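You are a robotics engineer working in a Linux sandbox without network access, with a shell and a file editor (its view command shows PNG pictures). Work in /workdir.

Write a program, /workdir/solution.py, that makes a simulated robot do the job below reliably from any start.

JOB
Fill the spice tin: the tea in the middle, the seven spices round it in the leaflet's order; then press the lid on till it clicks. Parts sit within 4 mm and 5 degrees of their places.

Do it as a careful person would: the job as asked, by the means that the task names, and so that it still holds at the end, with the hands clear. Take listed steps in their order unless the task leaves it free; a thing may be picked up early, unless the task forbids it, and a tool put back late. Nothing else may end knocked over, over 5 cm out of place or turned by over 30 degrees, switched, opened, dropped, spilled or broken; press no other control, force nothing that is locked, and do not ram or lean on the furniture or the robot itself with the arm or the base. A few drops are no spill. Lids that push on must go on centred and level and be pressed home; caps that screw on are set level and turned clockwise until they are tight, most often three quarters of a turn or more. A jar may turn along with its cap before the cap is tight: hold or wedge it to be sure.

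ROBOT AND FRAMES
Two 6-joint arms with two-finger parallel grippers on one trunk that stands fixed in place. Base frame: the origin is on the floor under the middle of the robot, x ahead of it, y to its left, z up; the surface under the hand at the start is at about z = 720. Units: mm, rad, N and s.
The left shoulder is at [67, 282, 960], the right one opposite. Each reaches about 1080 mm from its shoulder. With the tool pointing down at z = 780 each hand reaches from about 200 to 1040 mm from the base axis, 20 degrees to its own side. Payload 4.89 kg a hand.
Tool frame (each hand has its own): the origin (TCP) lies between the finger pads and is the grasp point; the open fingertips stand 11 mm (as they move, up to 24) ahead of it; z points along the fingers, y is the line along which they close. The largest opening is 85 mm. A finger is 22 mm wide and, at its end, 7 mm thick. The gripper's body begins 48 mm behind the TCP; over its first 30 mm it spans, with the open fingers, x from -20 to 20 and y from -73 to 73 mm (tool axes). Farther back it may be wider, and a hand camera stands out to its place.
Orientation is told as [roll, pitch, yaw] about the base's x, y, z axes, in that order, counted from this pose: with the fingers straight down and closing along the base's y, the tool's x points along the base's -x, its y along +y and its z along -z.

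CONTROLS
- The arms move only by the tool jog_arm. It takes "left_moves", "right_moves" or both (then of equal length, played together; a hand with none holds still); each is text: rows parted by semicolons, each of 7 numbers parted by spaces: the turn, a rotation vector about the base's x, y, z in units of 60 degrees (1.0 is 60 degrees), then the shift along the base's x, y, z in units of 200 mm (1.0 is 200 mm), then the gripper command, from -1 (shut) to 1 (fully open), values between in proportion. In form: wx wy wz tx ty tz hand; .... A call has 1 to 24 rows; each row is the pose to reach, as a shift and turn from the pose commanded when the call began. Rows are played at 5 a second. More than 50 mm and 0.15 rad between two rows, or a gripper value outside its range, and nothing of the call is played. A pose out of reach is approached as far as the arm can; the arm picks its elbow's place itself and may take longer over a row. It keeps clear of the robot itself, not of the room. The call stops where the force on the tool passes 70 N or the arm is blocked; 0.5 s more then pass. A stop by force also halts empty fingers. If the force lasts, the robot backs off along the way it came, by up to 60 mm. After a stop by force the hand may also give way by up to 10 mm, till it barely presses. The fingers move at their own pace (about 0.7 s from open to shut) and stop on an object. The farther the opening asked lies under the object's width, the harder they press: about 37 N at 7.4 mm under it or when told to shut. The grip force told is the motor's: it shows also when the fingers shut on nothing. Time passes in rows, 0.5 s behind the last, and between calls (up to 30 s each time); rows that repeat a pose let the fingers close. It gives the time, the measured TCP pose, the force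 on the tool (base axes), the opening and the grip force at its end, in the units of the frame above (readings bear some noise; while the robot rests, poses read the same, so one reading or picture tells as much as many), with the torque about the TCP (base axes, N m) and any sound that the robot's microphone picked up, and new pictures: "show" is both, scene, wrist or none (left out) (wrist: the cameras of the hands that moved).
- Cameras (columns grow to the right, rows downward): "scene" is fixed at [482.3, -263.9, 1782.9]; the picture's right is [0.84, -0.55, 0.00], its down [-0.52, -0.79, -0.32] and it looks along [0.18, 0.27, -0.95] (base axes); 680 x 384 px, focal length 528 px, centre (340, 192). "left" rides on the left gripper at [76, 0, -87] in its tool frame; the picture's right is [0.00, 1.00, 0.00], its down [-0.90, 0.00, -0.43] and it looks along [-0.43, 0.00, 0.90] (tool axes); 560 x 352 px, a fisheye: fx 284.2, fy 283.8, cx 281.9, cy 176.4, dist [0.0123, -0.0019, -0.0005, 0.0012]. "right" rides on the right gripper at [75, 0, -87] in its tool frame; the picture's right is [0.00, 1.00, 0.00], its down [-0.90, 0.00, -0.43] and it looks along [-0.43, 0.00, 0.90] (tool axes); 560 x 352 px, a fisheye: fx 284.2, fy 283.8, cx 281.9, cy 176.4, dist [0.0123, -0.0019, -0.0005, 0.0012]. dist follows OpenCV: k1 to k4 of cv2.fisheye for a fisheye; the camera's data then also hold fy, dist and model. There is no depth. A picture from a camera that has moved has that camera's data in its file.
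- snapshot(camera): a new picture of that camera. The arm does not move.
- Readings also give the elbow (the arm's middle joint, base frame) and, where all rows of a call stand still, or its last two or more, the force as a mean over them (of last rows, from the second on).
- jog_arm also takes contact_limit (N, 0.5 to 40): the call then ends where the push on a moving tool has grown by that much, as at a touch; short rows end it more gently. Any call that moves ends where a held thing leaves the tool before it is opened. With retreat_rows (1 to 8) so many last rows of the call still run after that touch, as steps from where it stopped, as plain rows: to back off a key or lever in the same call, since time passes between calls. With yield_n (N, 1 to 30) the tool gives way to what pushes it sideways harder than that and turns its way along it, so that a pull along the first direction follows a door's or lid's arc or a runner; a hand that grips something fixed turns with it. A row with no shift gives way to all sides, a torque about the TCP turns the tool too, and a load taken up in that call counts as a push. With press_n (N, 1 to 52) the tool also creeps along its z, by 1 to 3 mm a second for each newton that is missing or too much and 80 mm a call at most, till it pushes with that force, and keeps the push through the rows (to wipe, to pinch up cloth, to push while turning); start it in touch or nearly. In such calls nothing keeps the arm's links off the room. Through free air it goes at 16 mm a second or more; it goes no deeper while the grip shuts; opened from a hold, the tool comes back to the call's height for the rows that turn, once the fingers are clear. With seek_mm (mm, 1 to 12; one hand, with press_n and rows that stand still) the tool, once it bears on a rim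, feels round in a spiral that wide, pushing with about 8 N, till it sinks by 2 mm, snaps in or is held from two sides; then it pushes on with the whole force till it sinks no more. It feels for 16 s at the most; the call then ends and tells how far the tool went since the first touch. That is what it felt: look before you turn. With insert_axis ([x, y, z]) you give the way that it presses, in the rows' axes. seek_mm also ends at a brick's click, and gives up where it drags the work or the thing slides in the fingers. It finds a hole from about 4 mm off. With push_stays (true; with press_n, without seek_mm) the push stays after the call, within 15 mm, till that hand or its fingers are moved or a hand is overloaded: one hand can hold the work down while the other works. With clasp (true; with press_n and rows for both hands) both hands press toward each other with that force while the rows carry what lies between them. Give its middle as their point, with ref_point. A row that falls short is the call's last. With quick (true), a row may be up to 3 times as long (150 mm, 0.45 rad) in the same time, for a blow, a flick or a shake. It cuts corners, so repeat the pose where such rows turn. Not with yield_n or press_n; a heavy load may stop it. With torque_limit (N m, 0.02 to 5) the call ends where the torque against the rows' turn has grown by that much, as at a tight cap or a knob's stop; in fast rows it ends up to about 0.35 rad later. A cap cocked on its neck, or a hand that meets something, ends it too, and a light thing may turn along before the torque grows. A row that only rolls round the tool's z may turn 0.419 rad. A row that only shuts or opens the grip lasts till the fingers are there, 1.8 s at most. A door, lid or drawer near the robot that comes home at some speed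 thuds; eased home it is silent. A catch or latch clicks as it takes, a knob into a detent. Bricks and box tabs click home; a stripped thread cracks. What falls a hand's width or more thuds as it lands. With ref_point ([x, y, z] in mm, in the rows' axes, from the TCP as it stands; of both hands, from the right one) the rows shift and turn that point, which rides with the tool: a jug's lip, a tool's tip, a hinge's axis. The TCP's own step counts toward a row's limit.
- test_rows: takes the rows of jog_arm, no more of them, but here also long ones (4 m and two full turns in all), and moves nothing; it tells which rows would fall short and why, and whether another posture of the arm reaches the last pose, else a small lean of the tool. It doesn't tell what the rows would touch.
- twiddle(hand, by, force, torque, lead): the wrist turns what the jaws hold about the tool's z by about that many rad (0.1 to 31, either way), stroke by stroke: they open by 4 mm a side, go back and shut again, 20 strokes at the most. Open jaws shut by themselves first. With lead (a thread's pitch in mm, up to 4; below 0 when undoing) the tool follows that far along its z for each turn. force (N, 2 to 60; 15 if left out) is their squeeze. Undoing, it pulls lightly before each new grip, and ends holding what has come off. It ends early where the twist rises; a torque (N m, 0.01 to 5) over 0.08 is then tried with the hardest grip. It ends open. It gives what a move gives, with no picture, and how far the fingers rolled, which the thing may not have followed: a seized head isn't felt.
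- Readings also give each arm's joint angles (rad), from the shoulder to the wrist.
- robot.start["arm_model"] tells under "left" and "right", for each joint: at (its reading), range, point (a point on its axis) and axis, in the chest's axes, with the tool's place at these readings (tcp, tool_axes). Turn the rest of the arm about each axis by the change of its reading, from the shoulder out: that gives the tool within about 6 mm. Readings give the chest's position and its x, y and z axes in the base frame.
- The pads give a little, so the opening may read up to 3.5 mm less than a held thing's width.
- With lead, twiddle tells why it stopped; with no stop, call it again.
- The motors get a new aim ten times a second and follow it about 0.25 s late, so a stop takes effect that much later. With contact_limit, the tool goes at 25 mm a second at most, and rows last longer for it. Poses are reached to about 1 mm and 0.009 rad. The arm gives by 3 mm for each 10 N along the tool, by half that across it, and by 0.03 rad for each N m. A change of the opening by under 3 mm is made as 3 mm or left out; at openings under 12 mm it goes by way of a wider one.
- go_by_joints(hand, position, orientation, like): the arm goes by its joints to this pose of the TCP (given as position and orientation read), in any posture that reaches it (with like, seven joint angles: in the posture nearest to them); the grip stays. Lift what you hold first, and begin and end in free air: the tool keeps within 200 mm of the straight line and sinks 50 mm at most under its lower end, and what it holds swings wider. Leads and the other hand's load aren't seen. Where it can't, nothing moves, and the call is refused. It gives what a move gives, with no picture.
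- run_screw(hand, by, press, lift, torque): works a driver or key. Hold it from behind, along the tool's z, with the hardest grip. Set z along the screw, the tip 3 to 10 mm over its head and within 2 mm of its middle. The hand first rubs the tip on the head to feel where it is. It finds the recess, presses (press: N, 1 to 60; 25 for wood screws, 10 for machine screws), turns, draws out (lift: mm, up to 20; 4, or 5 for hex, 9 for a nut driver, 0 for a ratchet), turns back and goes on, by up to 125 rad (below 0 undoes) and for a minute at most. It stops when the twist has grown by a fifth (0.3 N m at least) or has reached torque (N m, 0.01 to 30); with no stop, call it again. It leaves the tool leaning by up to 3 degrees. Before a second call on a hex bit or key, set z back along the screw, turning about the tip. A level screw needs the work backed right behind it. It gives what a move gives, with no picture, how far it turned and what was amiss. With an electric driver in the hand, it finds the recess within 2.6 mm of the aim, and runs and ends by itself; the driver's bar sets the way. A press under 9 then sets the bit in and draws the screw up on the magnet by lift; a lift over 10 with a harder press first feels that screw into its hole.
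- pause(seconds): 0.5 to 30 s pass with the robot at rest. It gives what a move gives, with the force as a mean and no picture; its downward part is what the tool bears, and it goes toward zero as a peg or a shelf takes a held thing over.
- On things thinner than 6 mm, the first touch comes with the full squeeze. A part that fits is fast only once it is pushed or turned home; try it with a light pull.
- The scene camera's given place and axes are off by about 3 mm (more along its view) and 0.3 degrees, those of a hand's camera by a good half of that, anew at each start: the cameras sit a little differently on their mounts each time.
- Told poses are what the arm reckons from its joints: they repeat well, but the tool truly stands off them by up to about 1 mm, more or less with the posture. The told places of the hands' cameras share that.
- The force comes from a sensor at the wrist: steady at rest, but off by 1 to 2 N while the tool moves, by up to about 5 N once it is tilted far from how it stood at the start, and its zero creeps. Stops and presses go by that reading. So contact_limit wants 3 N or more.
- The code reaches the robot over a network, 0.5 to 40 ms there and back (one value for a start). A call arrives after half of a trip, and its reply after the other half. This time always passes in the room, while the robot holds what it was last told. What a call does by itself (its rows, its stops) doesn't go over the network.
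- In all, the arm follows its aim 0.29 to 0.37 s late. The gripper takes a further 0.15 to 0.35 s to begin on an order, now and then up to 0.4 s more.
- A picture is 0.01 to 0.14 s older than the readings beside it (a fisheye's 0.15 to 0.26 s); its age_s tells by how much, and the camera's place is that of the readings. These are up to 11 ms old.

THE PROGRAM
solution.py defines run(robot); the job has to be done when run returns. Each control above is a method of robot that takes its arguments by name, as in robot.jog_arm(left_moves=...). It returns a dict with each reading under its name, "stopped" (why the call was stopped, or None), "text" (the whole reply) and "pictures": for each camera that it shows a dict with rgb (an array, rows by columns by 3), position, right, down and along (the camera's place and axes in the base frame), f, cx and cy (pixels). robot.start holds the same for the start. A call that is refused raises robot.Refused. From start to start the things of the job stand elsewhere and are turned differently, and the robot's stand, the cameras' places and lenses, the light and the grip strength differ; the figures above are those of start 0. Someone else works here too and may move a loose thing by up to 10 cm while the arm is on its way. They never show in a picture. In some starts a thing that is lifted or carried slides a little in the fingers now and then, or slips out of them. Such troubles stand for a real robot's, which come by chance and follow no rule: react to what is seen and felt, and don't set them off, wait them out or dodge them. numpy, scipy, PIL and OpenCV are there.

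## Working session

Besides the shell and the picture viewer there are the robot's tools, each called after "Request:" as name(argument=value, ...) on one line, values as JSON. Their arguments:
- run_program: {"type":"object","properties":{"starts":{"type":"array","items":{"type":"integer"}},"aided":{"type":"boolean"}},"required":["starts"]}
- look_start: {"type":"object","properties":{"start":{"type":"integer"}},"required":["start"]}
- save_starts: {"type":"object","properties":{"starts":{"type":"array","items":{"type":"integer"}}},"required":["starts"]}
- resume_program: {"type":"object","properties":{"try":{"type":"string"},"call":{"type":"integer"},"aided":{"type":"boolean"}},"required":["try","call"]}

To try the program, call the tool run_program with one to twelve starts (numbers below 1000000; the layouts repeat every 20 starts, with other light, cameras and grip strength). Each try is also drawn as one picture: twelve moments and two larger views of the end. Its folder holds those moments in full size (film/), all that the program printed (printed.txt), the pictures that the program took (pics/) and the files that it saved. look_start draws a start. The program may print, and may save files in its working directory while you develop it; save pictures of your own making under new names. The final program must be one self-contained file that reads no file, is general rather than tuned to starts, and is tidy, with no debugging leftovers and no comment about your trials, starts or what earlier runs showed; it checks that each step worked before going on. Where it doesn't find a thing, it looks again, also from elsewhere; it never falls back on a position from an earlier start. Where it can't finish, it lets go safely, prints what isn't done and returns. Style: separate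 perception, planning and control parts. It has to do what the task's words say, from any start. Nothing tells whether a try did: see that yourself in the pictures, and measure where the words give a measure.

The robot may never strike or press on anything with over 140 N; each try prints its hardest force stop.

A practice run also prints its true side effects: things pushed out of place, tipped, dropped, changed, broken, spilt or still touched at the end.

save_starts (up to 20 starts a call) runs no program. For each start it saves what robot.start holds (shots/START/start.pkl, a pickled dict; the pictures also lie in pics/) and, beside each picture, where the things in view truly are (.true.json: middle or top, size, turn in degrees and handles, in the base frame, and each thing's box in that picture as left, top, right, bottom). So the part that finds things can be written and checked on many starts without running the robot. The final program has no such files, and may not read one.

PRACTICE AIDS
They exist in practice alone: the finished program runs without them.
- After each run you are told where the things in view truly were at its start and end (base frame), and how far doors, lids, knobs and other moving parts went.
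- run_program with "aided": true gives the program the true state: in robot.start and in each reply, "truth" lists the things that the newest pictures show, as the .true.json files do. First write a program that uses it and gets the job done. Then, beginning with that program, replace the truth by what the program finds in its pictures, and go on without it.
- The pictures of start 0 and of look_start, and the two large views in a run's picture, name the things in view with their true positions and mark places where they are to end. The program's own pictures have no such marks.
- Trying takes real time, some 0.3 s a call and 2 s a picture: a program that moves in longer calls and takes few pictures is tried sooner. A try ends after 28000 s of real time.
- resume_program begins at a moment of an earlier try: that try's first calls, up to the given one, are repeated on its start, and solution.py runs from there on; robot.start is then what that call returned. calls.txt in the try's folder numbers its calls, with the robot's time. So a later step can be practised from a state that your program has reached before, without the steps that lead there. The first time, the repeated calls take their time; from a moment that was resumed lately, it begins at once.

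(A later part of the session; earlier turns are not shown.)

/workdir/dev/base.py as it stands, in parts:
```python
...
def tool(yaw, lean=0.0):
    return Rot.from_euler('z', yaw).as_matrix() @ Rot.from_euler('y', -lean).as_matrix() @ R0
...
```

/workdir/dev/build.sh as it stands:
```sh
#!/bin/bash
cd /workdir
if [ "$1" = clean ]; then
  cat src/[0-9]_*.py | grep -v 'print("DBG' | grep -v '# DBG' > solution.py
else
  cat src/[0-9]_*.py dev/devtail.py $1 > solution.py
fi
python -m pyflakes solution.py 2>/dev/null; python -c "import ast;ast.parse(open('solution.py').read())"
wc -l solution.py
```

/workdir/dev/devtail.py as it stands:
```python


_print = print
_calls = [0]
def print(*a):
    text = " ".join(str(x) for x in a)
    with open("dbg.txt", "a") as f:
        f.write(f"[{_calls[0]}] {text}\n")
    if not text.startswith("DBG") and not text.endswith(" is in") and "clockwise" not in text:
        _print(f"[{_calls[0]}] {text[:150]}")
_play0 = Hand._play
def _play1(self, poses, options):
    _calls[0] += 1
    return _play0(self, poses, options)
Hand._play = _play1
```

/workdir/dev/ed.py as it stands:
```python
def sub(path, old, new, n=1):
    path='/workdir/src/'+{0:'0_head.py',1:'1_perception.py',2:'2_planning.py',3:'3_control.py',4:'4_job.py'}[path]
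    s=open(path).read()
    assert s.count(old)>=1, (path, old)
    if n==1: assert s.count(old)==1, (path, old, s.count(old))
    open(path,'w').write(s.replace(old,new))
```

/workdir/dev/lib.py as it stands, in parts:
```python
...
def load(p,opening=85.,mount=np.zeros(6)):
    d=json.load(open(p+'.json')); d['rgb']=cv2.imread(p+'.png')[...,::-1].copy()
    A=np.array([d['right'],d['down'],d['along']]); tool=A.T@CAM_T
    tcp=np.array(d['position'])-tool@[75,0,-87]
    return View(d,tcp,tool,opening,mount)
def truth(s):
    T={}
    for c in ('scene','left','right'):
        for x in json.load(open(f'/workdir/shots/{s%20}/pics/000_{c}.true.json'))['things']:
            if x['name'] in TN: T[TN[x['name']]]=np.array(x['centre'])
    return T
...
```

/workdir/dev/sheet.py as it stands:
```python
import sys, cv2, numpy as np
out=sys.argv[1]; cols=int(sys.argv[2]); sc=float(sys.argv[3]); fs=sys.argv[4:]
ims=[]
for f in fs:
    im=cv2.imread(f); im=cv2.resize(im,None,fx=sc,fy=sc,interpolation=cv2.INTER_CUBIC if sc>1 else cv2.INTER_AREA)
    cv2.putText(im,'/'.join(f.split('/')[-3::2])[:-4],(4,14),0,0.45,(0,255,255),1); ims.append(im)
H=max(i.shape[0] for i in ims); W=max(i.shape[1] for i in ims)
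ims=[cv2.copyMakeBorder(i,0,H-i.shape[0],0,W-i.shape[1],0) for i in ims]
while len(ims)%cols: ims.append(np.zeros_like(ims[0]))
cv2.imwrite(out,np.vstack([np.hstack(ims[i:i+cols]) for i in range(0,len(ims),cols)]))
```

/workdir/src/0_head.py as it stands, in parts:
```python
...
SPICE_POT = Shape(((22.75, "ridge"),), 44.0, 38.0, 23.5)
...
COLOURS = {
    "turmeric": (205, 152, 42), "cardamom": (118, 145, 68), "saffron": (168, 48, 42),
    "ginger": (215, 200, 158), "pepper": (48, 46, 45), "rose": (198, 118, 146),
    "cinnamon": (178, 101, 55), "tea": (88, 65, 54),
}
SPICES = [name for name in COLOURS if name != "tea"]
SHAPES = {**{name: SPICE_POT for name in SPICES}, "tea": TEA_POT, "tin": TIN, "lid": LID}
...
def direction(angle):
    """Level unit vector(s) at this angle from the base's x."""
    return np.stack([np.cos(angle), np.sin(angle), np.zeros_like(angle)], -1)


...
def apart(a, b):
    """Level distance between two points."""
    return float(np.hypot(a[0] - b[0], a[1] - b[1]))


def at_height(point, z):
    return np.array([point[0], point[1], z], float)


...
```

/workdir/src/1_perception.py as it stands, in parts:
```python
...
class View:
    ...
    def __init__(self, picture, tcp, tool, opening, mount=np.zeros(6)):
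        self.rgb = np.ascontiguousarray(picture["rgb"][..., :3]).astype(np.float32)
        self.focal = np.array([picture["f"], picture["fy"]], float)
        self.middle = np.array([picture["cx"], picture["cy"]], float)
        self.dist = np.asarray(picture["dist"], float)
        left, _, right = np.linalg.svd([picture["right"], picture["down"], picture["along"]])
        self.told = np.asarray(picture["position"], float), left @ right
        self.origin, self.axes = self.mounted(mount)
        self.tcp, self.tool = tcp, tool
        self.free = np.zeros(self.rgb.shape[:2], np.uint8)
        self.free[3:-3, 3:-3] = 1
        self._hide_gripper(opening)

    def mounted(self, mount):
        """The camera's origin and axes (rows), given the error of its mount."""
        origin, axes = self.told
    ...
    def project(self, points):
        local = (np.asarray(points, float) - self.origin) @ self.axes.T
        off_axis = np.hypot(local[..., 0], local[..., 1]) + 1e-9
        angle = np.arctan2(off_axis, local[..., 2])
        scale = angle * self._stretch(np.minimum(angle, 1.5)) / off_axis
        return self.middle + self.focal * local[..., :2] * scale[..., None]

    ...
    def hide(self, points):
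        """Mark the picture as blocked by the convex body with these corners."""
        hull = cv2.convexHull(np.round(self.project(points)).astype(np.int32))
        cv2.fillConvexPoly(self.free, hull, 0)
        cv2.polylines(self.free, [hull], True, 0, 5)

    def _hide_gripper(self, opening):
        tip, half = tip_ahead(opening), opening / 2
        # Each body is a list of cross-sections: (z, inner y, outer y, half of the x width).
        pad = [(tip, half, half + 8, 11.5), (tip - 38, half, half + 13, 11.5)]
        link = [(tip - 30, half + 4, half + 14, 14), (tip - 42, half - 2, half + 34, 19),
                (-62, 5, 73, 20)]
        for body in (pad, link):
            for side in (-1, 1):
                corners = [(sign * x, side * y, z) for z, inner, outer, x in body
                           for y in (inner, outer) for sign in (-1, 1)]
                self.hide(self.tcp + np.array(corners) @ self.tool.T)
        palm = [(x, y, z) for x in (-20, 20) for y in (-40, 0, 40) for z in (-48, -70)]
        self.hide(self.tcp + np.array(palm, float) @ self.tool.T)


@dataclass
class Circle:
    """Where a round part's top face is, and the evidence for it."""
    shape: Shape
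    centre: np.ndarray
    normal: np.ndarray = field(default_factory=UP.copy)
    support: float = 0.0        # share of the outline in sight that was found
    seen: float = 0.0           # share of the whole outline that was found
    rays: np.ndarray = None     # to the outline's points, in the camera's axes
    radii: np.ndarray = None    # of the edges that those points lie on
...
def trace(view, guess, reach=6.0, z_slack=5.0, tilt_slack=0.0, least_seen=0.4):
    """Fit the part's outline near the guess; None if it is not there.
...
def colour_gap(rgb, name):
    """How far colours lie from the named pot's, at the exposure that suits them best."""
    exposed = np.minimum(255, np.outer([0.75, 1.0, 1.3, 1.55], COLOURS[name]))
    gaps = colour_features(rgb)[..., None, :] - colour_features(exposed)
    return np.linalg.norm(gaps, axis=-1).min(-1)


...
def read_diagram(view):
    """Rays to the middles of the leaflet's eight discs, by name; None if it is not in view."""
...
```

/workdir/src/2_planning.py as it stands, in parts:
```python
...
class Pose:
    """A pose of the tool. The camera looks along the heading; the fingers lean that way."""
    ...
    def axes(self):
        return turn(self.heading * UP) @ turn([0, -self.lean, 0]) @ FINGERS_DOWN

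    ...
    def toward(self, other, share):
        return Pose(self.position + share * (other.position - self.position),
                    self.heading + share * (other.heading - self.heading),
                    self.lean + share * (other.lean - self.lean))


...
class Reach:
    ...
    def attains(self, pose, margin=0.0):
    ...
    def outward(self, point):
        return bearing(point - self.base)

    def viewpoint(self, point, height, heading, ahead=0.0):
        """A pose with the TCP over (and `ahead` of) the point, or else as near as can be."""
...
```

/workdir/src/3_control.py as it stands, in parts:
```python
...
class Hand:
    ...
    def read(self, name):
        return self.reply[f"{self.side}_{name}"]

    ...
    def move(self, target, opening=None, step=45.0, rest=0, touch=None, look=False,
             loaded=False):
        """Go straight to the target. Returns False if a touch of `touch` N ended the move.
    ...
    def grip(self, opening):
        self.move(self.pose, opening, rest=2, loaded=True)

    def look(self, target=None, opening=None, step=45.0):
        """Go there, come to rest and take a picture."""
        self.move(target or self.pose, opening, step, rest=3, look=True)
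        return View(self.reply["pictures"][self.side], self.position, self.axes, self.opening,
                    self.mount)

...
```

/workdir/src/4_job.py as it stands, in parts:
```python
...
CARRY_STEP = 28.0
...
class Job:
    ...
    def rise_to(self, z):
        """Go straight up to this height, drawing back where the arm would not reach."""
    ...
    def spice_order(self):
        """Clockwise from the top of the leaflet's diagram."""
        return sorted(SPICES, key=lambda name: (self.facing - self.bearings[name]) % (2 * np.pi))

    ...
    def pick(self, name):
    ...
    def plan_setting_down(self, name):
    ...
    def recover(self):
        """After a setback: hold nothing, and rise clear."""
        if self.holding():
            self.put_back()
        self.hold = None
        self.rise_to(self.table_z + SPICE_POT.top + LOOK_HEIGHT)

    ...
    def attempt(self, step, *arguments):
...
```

View /tmp/s.png

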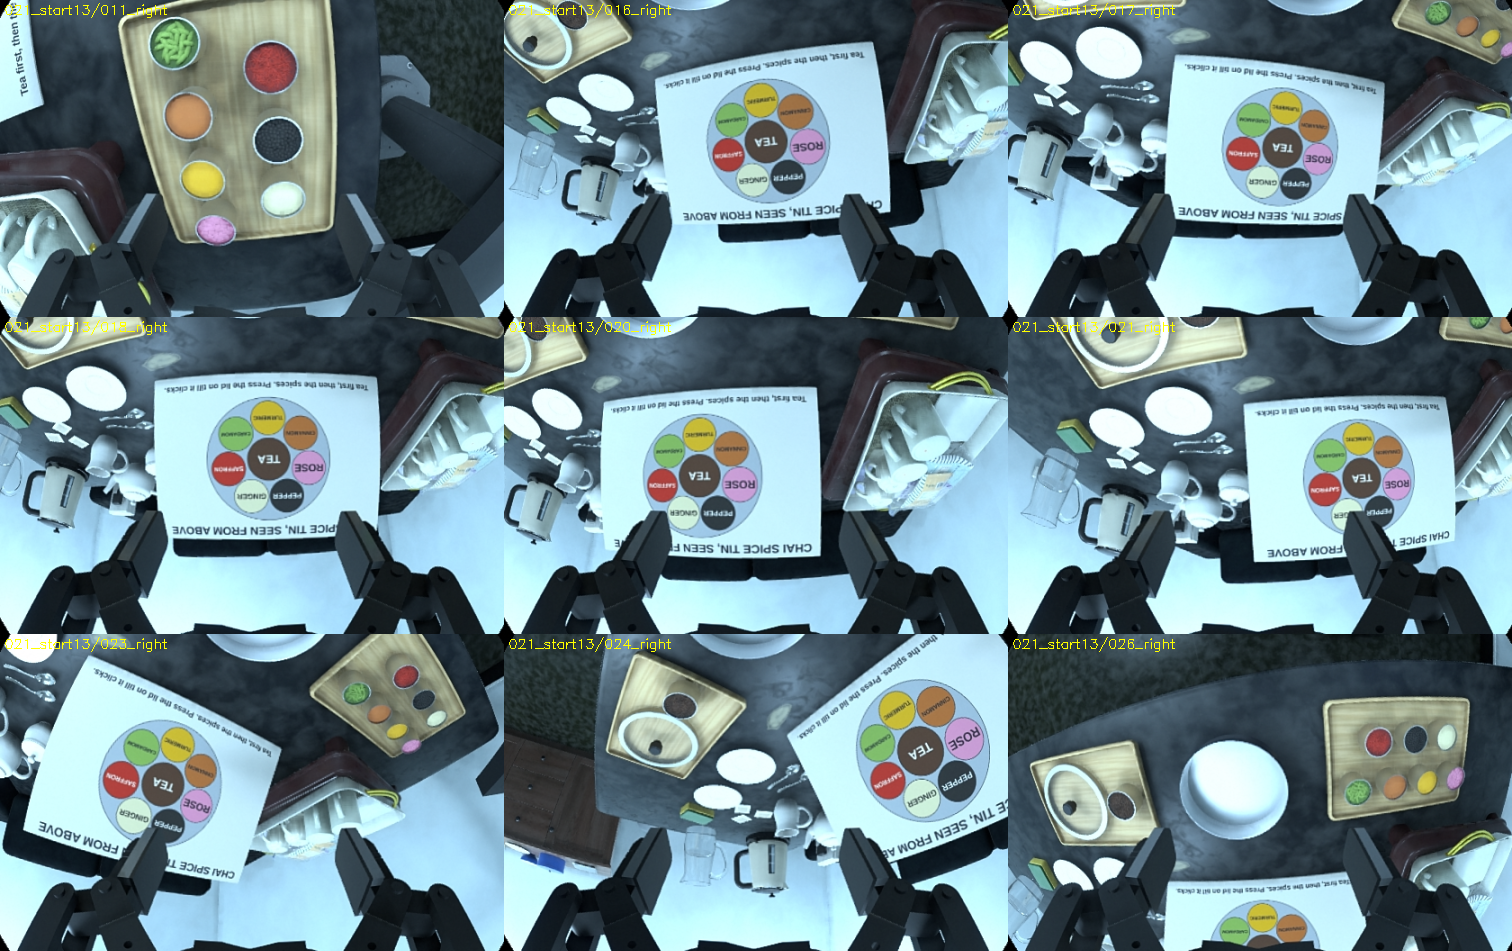

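```bash
cd /workdir && export OMP_NUM_THREADS=1 OPENBLAS_NUM_THREADS=1 && nproc && cat dev/t6.py; cat > dev/t10.py <<'EOF'
exec(open('/workdir/dev/lib.py').read())
for run in sorted(glob.glob('runs/02[01]_start*'),key=lambda r:int(r.split('start')[1])):
    pics=sorted(glob.glob(run+'/pics/*_right.png'))
    out=[]
    # calibration view 007: pots
    v=load(pics[3][:-4]); 
    s=int(run.split('start')[1]); T=truth(s)
    cols={}
    for n in SPICES:
        if n in T:
            c=trace(v,Circle(SPICE_POT,at_height(T[n],764)),reach=8.)
            if c: cols[n]=c.colour
    ratio=np.exp(np.mean([np.log((cols[n]+8)/(np.array(COLOURS[n])+8)) for n in cols],0))
    fing=v.rgb[300:345][:, np.r_[100:150,410:460]].reshape(-1,3)
    fing=np.median(fing,0); 
    allp=v.rgb[v.free>0]; sat=allp.max(1)/(allp.min(1)+1); g=allp[(sat<1.5)&(allp.max(1)<240)&(allp.min(1)>15)]
    gw=np.exp(np.median(np.log(g)-np.log(g).mean(1,keepdims=True),0))
    print(s,len(cols),'pots',(ratio/ratio.mean()).round(2),round(ratio.mean(),2),'fing',fing,'grey',gw.round(2),'maxgap',round(max(colour_gap(cols[n],n) for n in cols),3))
EOF
python dev/t10.py
```

```text
1
exec(open('/workdir/dev/lib.py').read())
from multiprocessing import Pool
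def one(run):
    out=[];rd=[]
    for p in sorted(glob.glob(run+'/pics/0[012]*_right.json')):
        v=load(p[:-5]); 
        if v.axes[2,2]>-0.62 and v.origin[2]>940:
            r=read_diagram(v); out.append(p[-14:-11]+('+' if r else '-'))
            if r: rd.append((v,r))
    res=[]
    for i in range(len(rd)):
        for j in range(i):
            if apart(rd[i][0].origin,rd[j][0].origin)>50:
                l=lay_out_diagram(rd[i],rd[j])
                res.append(None if l is None else (round(np.degrees(l[1])),''.join(n[:2] for n in sorted(SPICES,key=lambda n:(l[1]-l[0][n])%(2*np.pi)))))
    return run,out,res[:6]
with Pool(2) as P:
    for r in P.map(one,sorted(glob.glob(sys.argv[1]))): print(*r)
1 7 pots [0.92 1.01 1.08] 1.07 fing [24. 27. 29.] grey [0.94 1.02 1.05] maxgap 0.042
2 7 pots [0.97 1.   1.03] 0.89 fing [23. 24. 24.] grey [0.98 1.01 1.01] maxgap 0.022
3 7 pots [1.   1.01 0.99] 1.08 fing [30. 28. 26.] grey [1.03 1.01 0.96] maxgap 0.026
4 7 pots [1.01 1.01 0.98] 1.02 fing [27. 26. 25.] grey [1.03 1.01 0.96] maxgap 0.023
5 7 pots [0.97 1.01 1.02] 1.11 fing [31. 32. 31.] grey [1.   1.01 1.  ] maxgap 0.03
6 7 pots [0.99 1.   1.01] 0.96 fing [23. 23. 22.] grey [1.01 1.   0.99] maxgap 0.022
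8 7 pots [0.97 1.   1.03] 1.05 fing [26. 27. 27.] grey [0.98 1.01 1.01] maxgap 0.028
9 7 pots [0.95 1.   1.04] 1.07 fing [26. 28. 28.] grey [0.97 1.01 1.03] maxgap 0.032
10 7 pots [1.03 1.   0.98] 1.01 fing [29. 26. 25.] grey [1.06 1.   0.95] maxgap 0.018
11 7 pots [0.97 1.02 1.01] 1.21 fing [29. 29. 28.] grey [1.   1.02 0.98] maxgap 0.031
12 7 pots [0.98 1.   1.01] 0.97 fing [25. 25. 24.] grey [1.   1.01 0.99] maxgap 0.023
13 7 pots [0.79 1.01 1.2 ] 1.32 fing [28. 39. 46.] grey [1.   1.06 1.  ] maxgap 0.079
14 7 pots [0.96 1.   1.04] 1.08 fing [27. 28. 29.] grey [0.97 1.01 1.02] maxgap 0.032
15 7 pots [1. 1. 1.] 1.07 fing [28. 27. 26.] grey [1.03 1.   0.97] maxgap 0.024
16 7 pots [0.95 1.01 1.05] 1.05 fing [26. 28. 28.] grey [0.96 1.01 1.03] maxgap 0.035
17 7 pots [0.97 1.01 1.02] 1.15 fing [29. 29. 29.] grey [0.99 1.01 1.  ] maxgap 0.031
18 7 pots [0.99 1.   1.01] 0.95 fing [22. 22. 22.] grey [1.01 1.   0.99] maxgap 0.021
19 7 pots [1.02 1.01 0.97] 1.05 fing [27. 26. 24.] grey [1.04 1.01 0.95] maxgap 0.021
```

```bash
cd /workdir && export OMP_NUM_THREADS=1 OPENBLAS_NUM_THREADS=1 && cat > dev/t11.py <<'EOF'
exec(open('/workdir/dev/lib.py').read())
for s in range(60):
    o=[]
    for c in ('right','left'):
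        v=load(f'shots/{s}/pics/000_{c}')
        fing=np.median(v.rgb[300:345][:, np.r_[100:150,410:460]].reshape(-1,3),0)
        o.append(fing.astype(int).tolist())
    print(s,o,end=' | ')
    if s%3==2: print()
EOF
python dev/t11.py; python dev/sheet.py /tmp/s.png 3 0.9 shots/{13,33,53}/pics/000_right.png shots/{13,33,53}/pics/000_left.png
```

```text
0 [[31, 32, 32], [33, 35, 34]] | 1 [[30, 34, 36], [27, 28, 26]] | 2 [[25, 26, 26], [22, 22, 20]] | 
3 [[28, 27, 26], [19, 19, 18]] | 4 [[38, 37, 35], [24, 26, 26]] | 5 [[41, 42, 41], [28, 29, 29]] | 
6 [[35, 35, 35], [31, 31, 30]] | 7 [[34, 36, 36], [24, 25, 26]] | 8 [[37, 38, 38], [28, 29, 29]] | 
9 [[38, 41, 42], [31, 33, 34]] | 10 [[39, 37, 36], [26, 29, 30]] | 11 [[42, 42, 41], [31, 28, 26]] | 
12 [[31, 31, 31], [27, 28, 27]] | 13 [[30, 42, 50], [28, 30, 31]] | 14 [[35, 37, 39], [29, 31, 32]] | 
15 [[45, 45, 43], [31, 32, 30]] | 16 [[34, 36, 37], [22, 23, 23]] | 17 [[40, 41, 41], [32, 34, 35]] | 
18 [[36, 37, 37], [27, 28, 27]] | 19 [[31, 30, 28], [33, 30, 26]] | 20 [[38, 39, 41], [25, 28, 29]] | 
21 [[38, 40, 41], [33, 34, 34]] | 22 [[26, 26, 25], [25, 27, 28]] | 23 [[41, 38, 35], [26, 27, 27]] | 
24 [[39, 42, 43], [31, 32, 30]] | 25 [[31, 33, 34], [29, 32, 34]] | 26 [[20, 21, 22], [23, 26, 26]] | 
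27 [[38, 39, 39], [23, 23, 23]] | 28 [[39, 39, 38], [26, 27, 26]] | 29 [[40, 40, 40], [29, 30, 29]] | 
30 [[41, 39, 35], [37, 38, 36]] | 31 [[39, 39, 38], [24, 25, 26]] | 32 [[41, 42, 42], [24, 24, 23]] | 
33 [[42, 44, 44], [27, 29, 28]] | 34 [[30, 31, 32], [24, 25, 24]] | 35 [[39, 39, 39], [23, 25, 26]] | 
36 [[32, 32, 32], [27, 29, 29]] | 37 [[37, 38, 39], [25, 28, 29]] | 38 [[37, 37, 36], [23, 24, 24]] | 
39 [[38, 39, 39], [27, 28, 27]] | 40 [[42, 41, 41], [25, 27, 26]] | 41 [[37, 38, 38], [30, 34, 35]] | 
42 [[38, 42, 44], [24, 25, 25]] | 43 [[33, 33, 32], [28, 31, 31]] | 44 [[37, 39, 40], [21, 23, 23]] | 
45 [[32, 33, 32], [24, 25, 25]] | 46 [[36, 38, 39], [29, 32, 30]] | 47 [[32, 33, 34], [22, 22, 20]] | 
48 [[47, 47, 46], [32, 33, 33]] | 49 [[34, 37, 39], [26, 26, 26]] | 50 [[34, 36, 37], [27, 28, 26]] | 
51 [[40, 42, 44], [33, 33, 33]] | 52 [[44, 44, 43], [31, 31, 31]] | 53 [[34, 36, 38], [32, 32, 32]] | 
54 [[29, 31, 31], [30, 32, 33]] | 55 [[32, 35, 36], [25, 26, 27]] | 56 [[24, 24, 23], [24, 22, 20]] | 
57 [[39, 39, 38], [22, 23, 22]] | 58 [[44, 42, 40], [30, 32, 32]] | 59 [[37, 40, 41], [31, 31, 30]] | 
```

View /tmp/s.png

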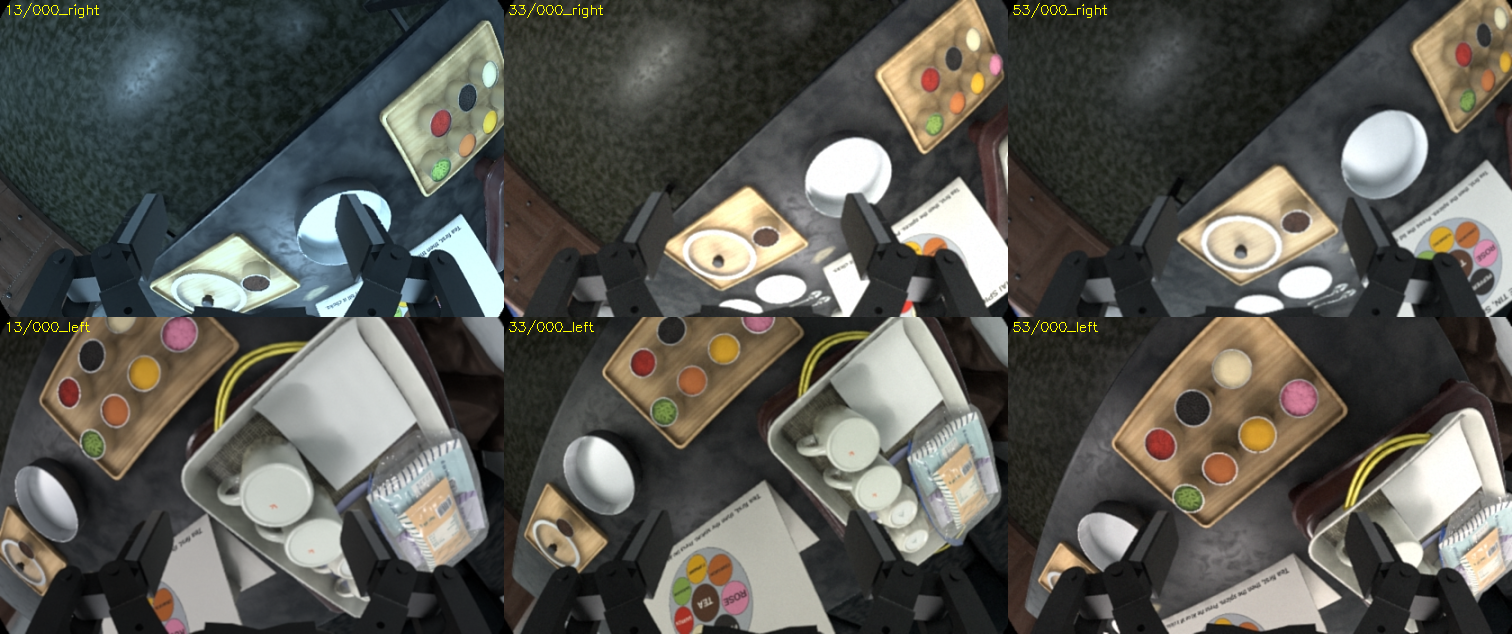

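```bash
cd /workdir && export OMP_NUM_THREADS=1 OPENBLAS_NUM_THREADS=1 && cat > dev/t12.py <<'EOF'
exec(open('/workdir/dev/lib.py').read())
for run in ['runs/021_start13','runs/021_start19','runs/020_start1','runs/020_start2','runs/021_start11']:
    R=[]
    for p in sorted(glob.glob(run+'/pics/*_right.png'))[:45]:
        v=load(p[:-4],opening=66.)
        px=v.rgb[3:-3,3:-3][v.free[3:-3,3:-3]==0]
        b=px.sum(1); lo,hi=np.percentile(b,[10,45]); g=px[(b>=lo)&(b<=hi)].mean(0)
        R.append(np.r_[g/g.mean(),g.mean()])
    R=np.array(R); print(run,np.median(R,0).round(3),R.min(0).round(2),R.max(0).round(2))
EOF
python dev/t12.py
```

```text
runs/021_start13 [ 0.75  1.03  1.22 35.08] [ 0.73  1.02  1.2  27.59] [ 0.77  1.04  1.24 45.24]
runs/021_start19 [ 1.09  1.01  0.9  24.18] [ 1.07  0.99  0.83 19.92] [ 1.16  1.03  0.92 32.12]
runs/020_start1 [ 0.94  1.02  1.04 26.85] [ 0.92  0.99  0.99 21.38] [ 1.    1.03  1.06 35.46]
runs/020_start2 [ 1.    1.01  0.99 25.12] [ 0.98  1.    0.96 19.46] [ 1.03  1.02  1.01 33.7 ]
runs/021_start11 [ 1.03  1.02  0.94 28.52] [ 1.01  0.99  0.9  21.76] [ 1.09  1.03  0.97 41.44]
```

```bash
cd /workdir && export OMP_NUM_THREADS=1 OPENBLAS_NUM_THREADS=1 && python - <<'EOF'
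exec(open('/workdir/dev/ed.py').read())
sub(1,"""        self._hide_gripper(opening)

    def mounted""","""        self._hide_gripper(opening)
        self._remove_cast()

    def mounted""")
sub(1,"""        self.hide(self.tcp + np.array(palm, float) @ self.tool.T)
""","""        self.hide(self.tcp + np.array(palm, float) @ self.tool.T)

    def _remove_cast(self):
        \"\"\"Balance the colours by the dark grey of the gripper; burnt-out ones stay so.\"\"\"
        gripper = self.rgb[3:-3, 3:-3][self.free[3:-3, 3:-3] == 0]
        brightness = gripper.sum(1)
        low, high = np.percentile(brightness, [10, 45])
        grey = gripper[(brightness >= low) & (brightness <= high)].mean(0) + 5
        balanced = np.minimum(255, self.rgb * grey.mean() / grey)
        burnt = np.clip((self.rgb - 240) / 15, 0, 1)
        self.rgb = balanced + burnt * (255 - balanced)
""")
EOF
cat > dev/t10.py <<'EOF'
exec(open('/workdir/dev/lib.py').read())
ALL={n:[] for n in COLOURS}
for run in sorted(glob.glob('runs/02[01]_start*'),key=lambda r:int(r.split('start')[1])):
    pics=sorted(glob.glob(run+'/pics/*_right.png'))
    v=load(pics[3][:-4]); 
    s=int(run.split('start')[1]); T=truth(s)
    cols={}
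    for n in SPICES:
        if n in T:
            c=trace(v,Circle(SPICE_POT,at_height(T[n],764)),reach=8.)
            if c: cols[n]=c.colour; ALL[n].append(c.colour)
    ratio=np.exp(np.mean([np.log((cols[n]+8)/(np.array(COLOURS[n])+8)) for n in cols],0))
    print(s,len(cols),'pots',(ratio/ratio.mean()).round(2),round(ratio.mean(),2),'maxgap',round(max(colour_gap(cols[n],n) for n in cols),3))
for n in SPICES: print(n,np.median(ALL[n],0),COLOURS[n])
EOF
python dev/t10.py; sed -i 's/with Pool(2) as P:/if 1:/; s/P.map(one/map(one/' dev/t6.py; python dev/t6.py 'runs/021_start1[0-4]'
```

```text
1 7 pots [0.98 0.99 1.03] 1.07 maxgap 0.026
2 7 pots [0.98 0.99 1.03] 0.89 maxgap 0.018
3 7 pots [0.96 1.   1.05] 1.08 maxgap 0.031
4 7 pots [0.97 1.   1.03] 1.02 maxgap 0.026
5 7 pots [0.96 1.   1.03] 1.11 maxgap 0.031
6 7 pots [0.97 1.   1.03] 0.96 maxgap 0.026
8 7 pots [0.97 1.   1.03] 1.05 maxgap 0.027
9 7 pots [0.97 1.   1.03] 1.07 maxgap 0.027
10 7 pots [0.96 1.   1.04] 1.02 maxgap 0.03
11 7 pots [0.96 1.   1.04] 1.21 maxgap 0.032
12 7 pots [0.96 1.   1.04] 0.97 maxgap 0.027
13 7 pots [0.96 0.99 1.05] 1.31 maxgap 0.028
14 7 pots [0.97 1.   1.03] 1.08 maxgap 0.029
15 7 pots [0.97 1.   1.03] 1.08 maxgap 0.03
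16 7 pots [0.97 0.99 1.04] 1.05 maxgap 0.029
17 7 pots [0.97 1.   1.03] 1.15 maxgap 0.029
18 7 pots [0.98 1.   1.02] 0.95 maxgap 0.023
19 7 pots [0.96 1.   1.04] 1.06 maxgap 0.031
turmeric [222.7  167.69  52.  ] (205, 152, 42)
cardamom [116.27 139.34  72.01] (118, 145, 68)
saffron [156.94  53.4   47.  ] (168, 48, 42)
ginger [231.31 215.91 174.09] (215, 200, 158)
pepper [47.64 45.4  44.51] (48, 46, 45)
rose [212.49 131.75 157.97] (198, 118, 146)
cinnamon [185.18 109.5   64.62] (178, 101, 55)
runs/021_start10 ['015+', '016+'] [(44, 'gisacatucirope')]
runs/021_start11 ['016+', '017+', '018+', '020+', '021+'] [(42, 'gisacatucirope'), (41, 'gisacatucirope'), (43, 'gisacatucirope'), (42, 'gisacatucirope'), (41, 'gisacatucirope'), (42, 'gisacatucirope')]
runs/021_start12 ['017+', '018+'] [(40, 'gisacatucirope')]
runs/021_start13 ['016+', '017+', '018+', '020+', '021+', '023+', '024+'] [(39, 'gisacatucirope'), (40, 'gisacatucirope'), (39, 'gisacatucirope'), (39, 'gisacatucirope'), (40, 'gisacatucirope'), (39, 'gisacatucirope')]
runs/021_start14 ['015+', '016+'] [(45, 'gisacatucirope')]
```

```bash
cd /workdir && export OMP_NUM_THREADS=1 OPENBLAS_NUM_THREADS=1 && cat > dev/t13.py <<'EOF'
exec(open('/workdir/dev/lib.py').read())
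L={n:[] for n in COLOURS}; P={n:[] for n in COLOURS}
for run in sorted(glob.glob('runs/02[01]_start*'),key=lambda r:int(r.split('start')[1])):
    for p in sorted(glob.glob(run+'/pics/0[012]*_right.json')):
        v=load(p[:-5])
        if v.axes[2,2]>-0.62 and v.origin[2]>940:
            r=read_diagram(v)
            if r:
                for n in r:
                    u=v.project(v.origin+100*r[n]); x,y=np.round(u).astype(int)
                    L[n].append(np.median(v.rgb[y-11:y+12,x-11:x+12].reshape(-1,3),0))
                break
    s=int(run.split('start')[1]); T=truth(s)
    for p in sorted(glob.glob(run+'/pics/0[012]*_right.json'))[1:]:
        v=load(p[:-5])
        for n in COLOURS:
            if n in T and (len(P[n])<400) and np.linalg.norm(v.origin-T[n])<420 and v.axes[2,2]<-0.62:
                c=trace(v,Circle(SHAPES[n],at_height(T[n],764)),reach=5.,least_seen=.6) if (v.project(T[n])>20).all() and (v.project(T[n])<[540,300]).all() else None
                if c: P[n].append(c.colour)
pickle.dump((L,P),open('/tmp/cols.pkl','wb'))
for n in COLOURS:
    print(n,COLOURS[n],'leaf',np.median(L[n],0),round(max(colour_gap(np.array(L[n]),n)),3),'pot',len(P[n]),np.median(P[n],0),np.percentile(colour_gap(np.array(P[n]),n),[50,95,100]).round(3))
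EOF
python dev/t13.py
```

```text
turmeric (205, 152, 42) leaf [195.2  148.56  35.95] 0.021 pot 92 [221.73 166.42  51.96] [0.01 0.02 0.02]
cardamom (118, 145, 68) leaf [123.38 149.54  75.73] 0.019 pot 121 [117.07 139.8   73.06] [0.02 0.02 0.03]
saffron (168, 48, 42) leaf [170.9  51.3  43.4] 0.011 pot 123 [152.19  51.3   44.95] [0.03 0.04 0.04]
ginger (215, 200, 158) leaf [202.21 189.96 160.13] 0.016 pot 79 [226.73 211.61 171.74] [0.01 0.01 0.02]
pepper (48, 46, 45) leaf [49.46 47.59 47.68] 0.01 pot 97 [47.02 44.98 44.39] [0.01 0.01 0.01]
rose (198, 118, 146) leaf [192.65 121.97 152.5 ] 0.017 pot 77 [208.12 129.81 156.12] [0.01 0.01 0.01]
cinnamon (178, 101, 55) leaf [163.07  93.25  50.84] 0.014 pot 109 [186.21 110.14  65.34] [0.01 0.02 0.02]
tea (88, 65, 54) leaf [83.64 59.65 48.99] 0.02 pot 52 [69.27 53.2  46.27] [0.01 0.01 0.01]
```

```bash
cd /workdir && export OMP_NUM_THREADS=1 OPENBLAS_NUM_THREADS=1 && python - <<'EOF'
exec(open('/workdir/dev/ed.py').read())
sub(0,"""    "turmeric": (205, 152, 42), "cardamom": (118, 145, 68), "saffron": (168, 48, 42),
    "ginger": (215, 200, 158), "pepper": (48, 46, 45), "rose": (198, 118, 146),
    "cinnamon": (178, 101, 55), "tea": (88, 65, 54),
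""","""    "turmeric": (205, 155, 44), "cardamom": (118, 142, 72), "saffron": (160, 50, 44),
    "ginger": (212, 198, 163), "pepper": (48, 46, 45), "rose": (198, 123, 151),
    "cinnamon": (175, 102, 58), "tea": (78, 57, 48),
""")
sub(1,"[0.75, 1.0, 1.3, 1.55]","[0.6, 0.78, 1.0, 1.25, 1.55]")
EOF
python -c "
import json;d=json.load(open('shots/0/pics/000_scene.true.json'));print([k for k in d]);print(d['things'][:2]); print({k:v for k,v in d.items() if k!='things'})"
```

```text
['time_s', 'things']
[{'name': 'spice tin', 'centre': [728.0, 16.0, 743.0], 'size': [169.0, 169.0, 46.0], 'yaw': 137.0, 'tilt': 0, 'foot_top_z': [720.0, 766.0], 'box': [328, 146, 411, 229]}, {'name': 'turmeric pot', 'centre': [493.0, 192.0, 745.0], 'size': [47.0, 47.0, 38.0], 'yaw': -46.0, 'tilt': 0, 'foot_top_z': [726.0, 764.0], 'box': [217, 164, 242, 191]}]
{'time_s': 0.0}
```

View /workdir/start0/pics/000_scene.png

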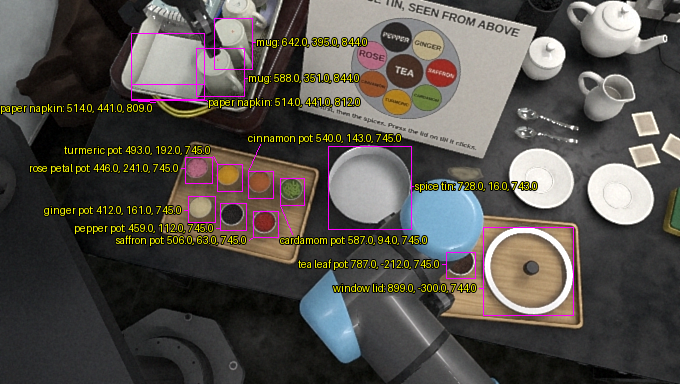

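```bash
cd /workdir && export OMP_NUM_THREADS=1 OPENBLAS_NUM_THREADS=1 && cat > dev/t14.py <<'EOF'
exec(open('/workdir/dev/lib.py').read())
F=direction(np.radians(45.)); Lf=direction(np.radians(135.))
seen=set()
for s in range(20):
    T={}
    for c in ('scene','left','right'):
        for x in json.load(open(f'/workdir/shots/{s}/pics/000_{c}.true.json'))['things']: T.setdefault(x['name'],x)
    tin=np.array(T['spice tin']['centre'])
    def rel(n): 
        if n not in T: return None
        d=np.array(T[n]['centre'])-tin; return (int(d@F),int(d@Lf))
    print(s,{n[:10]:rel(n) for n in ('spice tin leaflet','spice tray','lid tray','serving tray','low stool','cardamom pot','tea leaf pot')})
    if s==0:
        for n,x in T.items():
            if 'pot' not in n[-3:] or 'tea' in n: print('   ',n,rel(n),x.get('size'),x.get('tilt'),x.get('foot_top_z'))
EOF
python dev/t14.py
```

```text
0 {'spice tin ': None, 'spice tray': None, 'lid tray': None, 'serving tr': None, 'low stool': None, 'cardamom p': (-44, 154), 'tea leaf p': (-119, -202)}
    spice tin (0, 0) [169.0, 169.0, 46.0] 0 [720.0, 766.0]
    tea leaf pot (-119, -202) [58.0, 58.0, 38.0] 0 [726.0, 764.0]
    window lid (-102, -344) [176.0, 176.0, 37.0] 0 [726.0, 763.0]
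    mug (137, 335) [98.0, 68.0, 80.0] 180 [804.0, 884.0]
    paper napkin (149, 451) None None None
1 {'spice tin ': None, 'spice tray': None, 'lid tray': None, 'serving tr': None, 'low stool': None, 'cardamom p': (-18, 185), 'tea leaf p': (-46, -202)}
2 {'spice tin ': (263, -20), 'spice tray': None, 'lid tray': None, 'serving tr': (336, 408), 'low stool': None, 'cardamom p': (2, 169), 'tea leaf p': (-45, -189)}
3 {'spice tin ': None, 'spice tray': None, 'lid tray': None, 'serving tr': (362, 403), 'low stool': (384, 408), 'cardamom p': (48, 178), 'tea leaf p': (-12, -199)}
4 {'spice tin ': None, 'spice tray': None, 'lid tray': None, 'serving tr': None, 'low stool': None, 'cardamom p': (68, 166), 'tea leaf p': (12, -188)}
5 {'spice tin ': None, 'spice tray': None, 'lid tray': None, 'serving tr': (316, 428), 'low stool': None, 'cardamom p': (0, 197), 'tea leaf p': (-90, -195)}
6 {'spice tin ': None, 'spice tray': None, 'lid tray': None, 'serving tr': None, 'low stool': None, 'cardamom p': (-2, 207), 'tea leaf p': (-81, -187)}
7 {'spice tin ': None, 'spice tray': None, 'lid tray': None, 'serving tr': None, 'low stool': None, 'cardamom p': (50, 190), 'tea leaf p': (8, -202)}
8 {'spice tin ': None, 'spice tray': None, 'lid tray': None, 'serving tr': None, 'low stool': None, 'cardamom p': (-15, 206), 'tea leaf p': (-70, -200)}
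9 {'spice tin ': None, 'spice tray': None, 'lid tray': None, 'serving tr': None, 'low stool': None, 'cardamom p': (73, 165), 'tea leaf p': (8, -205)}
10 {'spice tin ': None, 'spice tray': None, 'lid tray': None, 'serving tr': None, 'low stool': None, 'cardamom p': (3, 185), 'tea leaf p': (-53, -186)}
11 {'spice tin ': None, 'spice tray': None, 'lid tray': None, 'serving tr': None, 'low stool': None, 'cardamom p': (-35, 192), 'tea leaf p': (-49, -178)}
12 {'spice tin ': None, 'spice tray': None, 'lid tray': None, 'serving tr': None, 'low stool': None, 'cardamom p': (23, 166), 'tea leaf p': (-43, -159)}
13 {'spice tin ': None, 'spice tray': None, 'lid tray': None, 'serving tr': None, 'low stool': None, 'cardamom p': (31, 195), 'tea leaf p': (-11, -203)}
14 {'spice tin ': None, 'spice tray': None, 'lid tray': None, 'serving tr': None, 'low stool': None, 'cardamom p': (-50, 216), 'tea leaf p': (-67, -171)}
15 {'spice tin ': None, 'spice tray': None, 'lid tray': None, 'serving tr': None, 'low stool': None, 'cardamom p': (12, 190), 'tea leaf p': (-33, -183)}
16 {'spice tin ': None, 'spice tray': None, 'lid tray': None, 'serving tr': (294, 414), 'low stool': None, 'cardamom p': (-29, 168), 'tea leaf p': (-78, -167)}
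17 {'spice tin ': None, 'spice tray': None, 'lid tray': None, 'serving tr': None, 'low stool': None, 'cardamom p': (49, 179), 'tea leaf p': (-41, -173)}
18 {'spice tin ': None, 'spice tray': None, 'lid tray': None, 'serving tr': None, 'low stool': None, 'cardamom p': (24, 197), 'tea leaf p': (-41, -197)}
19 {'spice tin ': None, 'spice tray': (1, 278), 'lid tray': None, 'serving tr': None, 'low stool': None, 'cardamom p': (32, 173), 'tea leaf p': (-16, -185)}
```

```bash
cd /workdir && cat > dev/exp_drop.py <<'EOF'


import json, random
def fake_slip(job, name, share):
    """Carry toward the hover pose; let go at about that share of the way."""
    hand = job.hand
    pose, _ = job.plan_setting_down(name)
    start = hand.pose
    if share < 1:
        hand.move(start.toward(pose, share), step=CARRY_STEP)
    else:
        hand.move(pose, step=CARRY_STEP)
    hand.grip(job.hold.width + 14)
    job.hold = None
    return hand.position


def tour(job, site, tag):
    out = job.reach.outward(site)
    job.rise_to(job.table_z + 170)
    for k, swing in enumerate((-2.4, -1.6, -0.8, 0.0, 0.8, 1.6, 2.4)):
        h = out + swing
        for lean in (0.3, 0.15, 0.0):
            pose = Pose(at_height(site, job.table_z + 165) - 55 * direction(h), h, lean)
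            if job.reach.attains(pose):
                view = job.look(pose)
                pic = job.hand.reply["pictures"]["right"]
                cv2.imwrite(f"{tag}_{k}.png", pic["rgb"][..., ::-1])
                t = job.hand.reply.get("truth")
                t = t.get("things", []) if isinstance(t, dict) else t
                json.dump({**{key: np.asarray(v).tolist() for key, v in pic.items() if key != "rgb"},
                           "truth": [x for x in t if "pot" in x["name"] or "tin" in x["name"] or "lid" in x["name"] or "tray" in x["name"]],
                           "mount": job.hand.mount.tolist(), "table": job.table_z, "site": list(site)}, open(f"{tag}_{k}.json", "w"))
                break
    job.look(job.reach.viewpoint(at_height(site, job.table_z), 200, out))


def run(robot):
    job = Job(robot)
    rnd = random.Random(int(robot.start["right_position"][0] * 10 + robot.start["pictures"]["right"]["rgb"].sum()))
    job.attempt(job.park_other_arm); job.attempt(job.calibrate); job.attempt(job.read_leaflet)
    order = ["tea"] + job.spice_order()
    k = rnd.choice([1, 2, 3, 4, 5])
    for name in order[:k]:
        job.attempt(job.put_in, name)
    for i, name in enumerate(order[k:k + 3] + ["lid"]):
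        try:
            job.pick(name)
            tin = job.parts["tin"].centre
            pose, _ = job.plan_setting_down(name)
            shares = np.linspace(0, 1, 101)
            d = np.array([apart(job.hand.pose.toward(pose, s).position, tin) for s in shares])
            want = [rnd.uniform(65, 115), rnd.uniform(10, 65), rnd.uniform(115, 250)][i] if name != "lid" else rnd.uniform(40, 190)
            share = shares[np.argmax(d <= max(want, d.min()))]
            site = fake_slip(job, name, share)
            tour(job, site, f"drop_{name}")
            t = job.hand.reply.get("truth"); t = t.get("things", []) if isinstance(t, dict) else t
            x = [x for x in t if x["name"].startswith({"lid": "window"}.get(name, name))]
            print(name, "let go at r", round(apart(site, tin)), "->", [(round(apart(y["centre"], tin)), round(apart(y["centre"], site)), y["centre"][2], y["tilt"]) for y in x])
        except Setback as e:
            print("setback", name, e); job.recover()
EOF
dev/build.sh dev/exp_drop.py
```

```text
1462 solution.py
```

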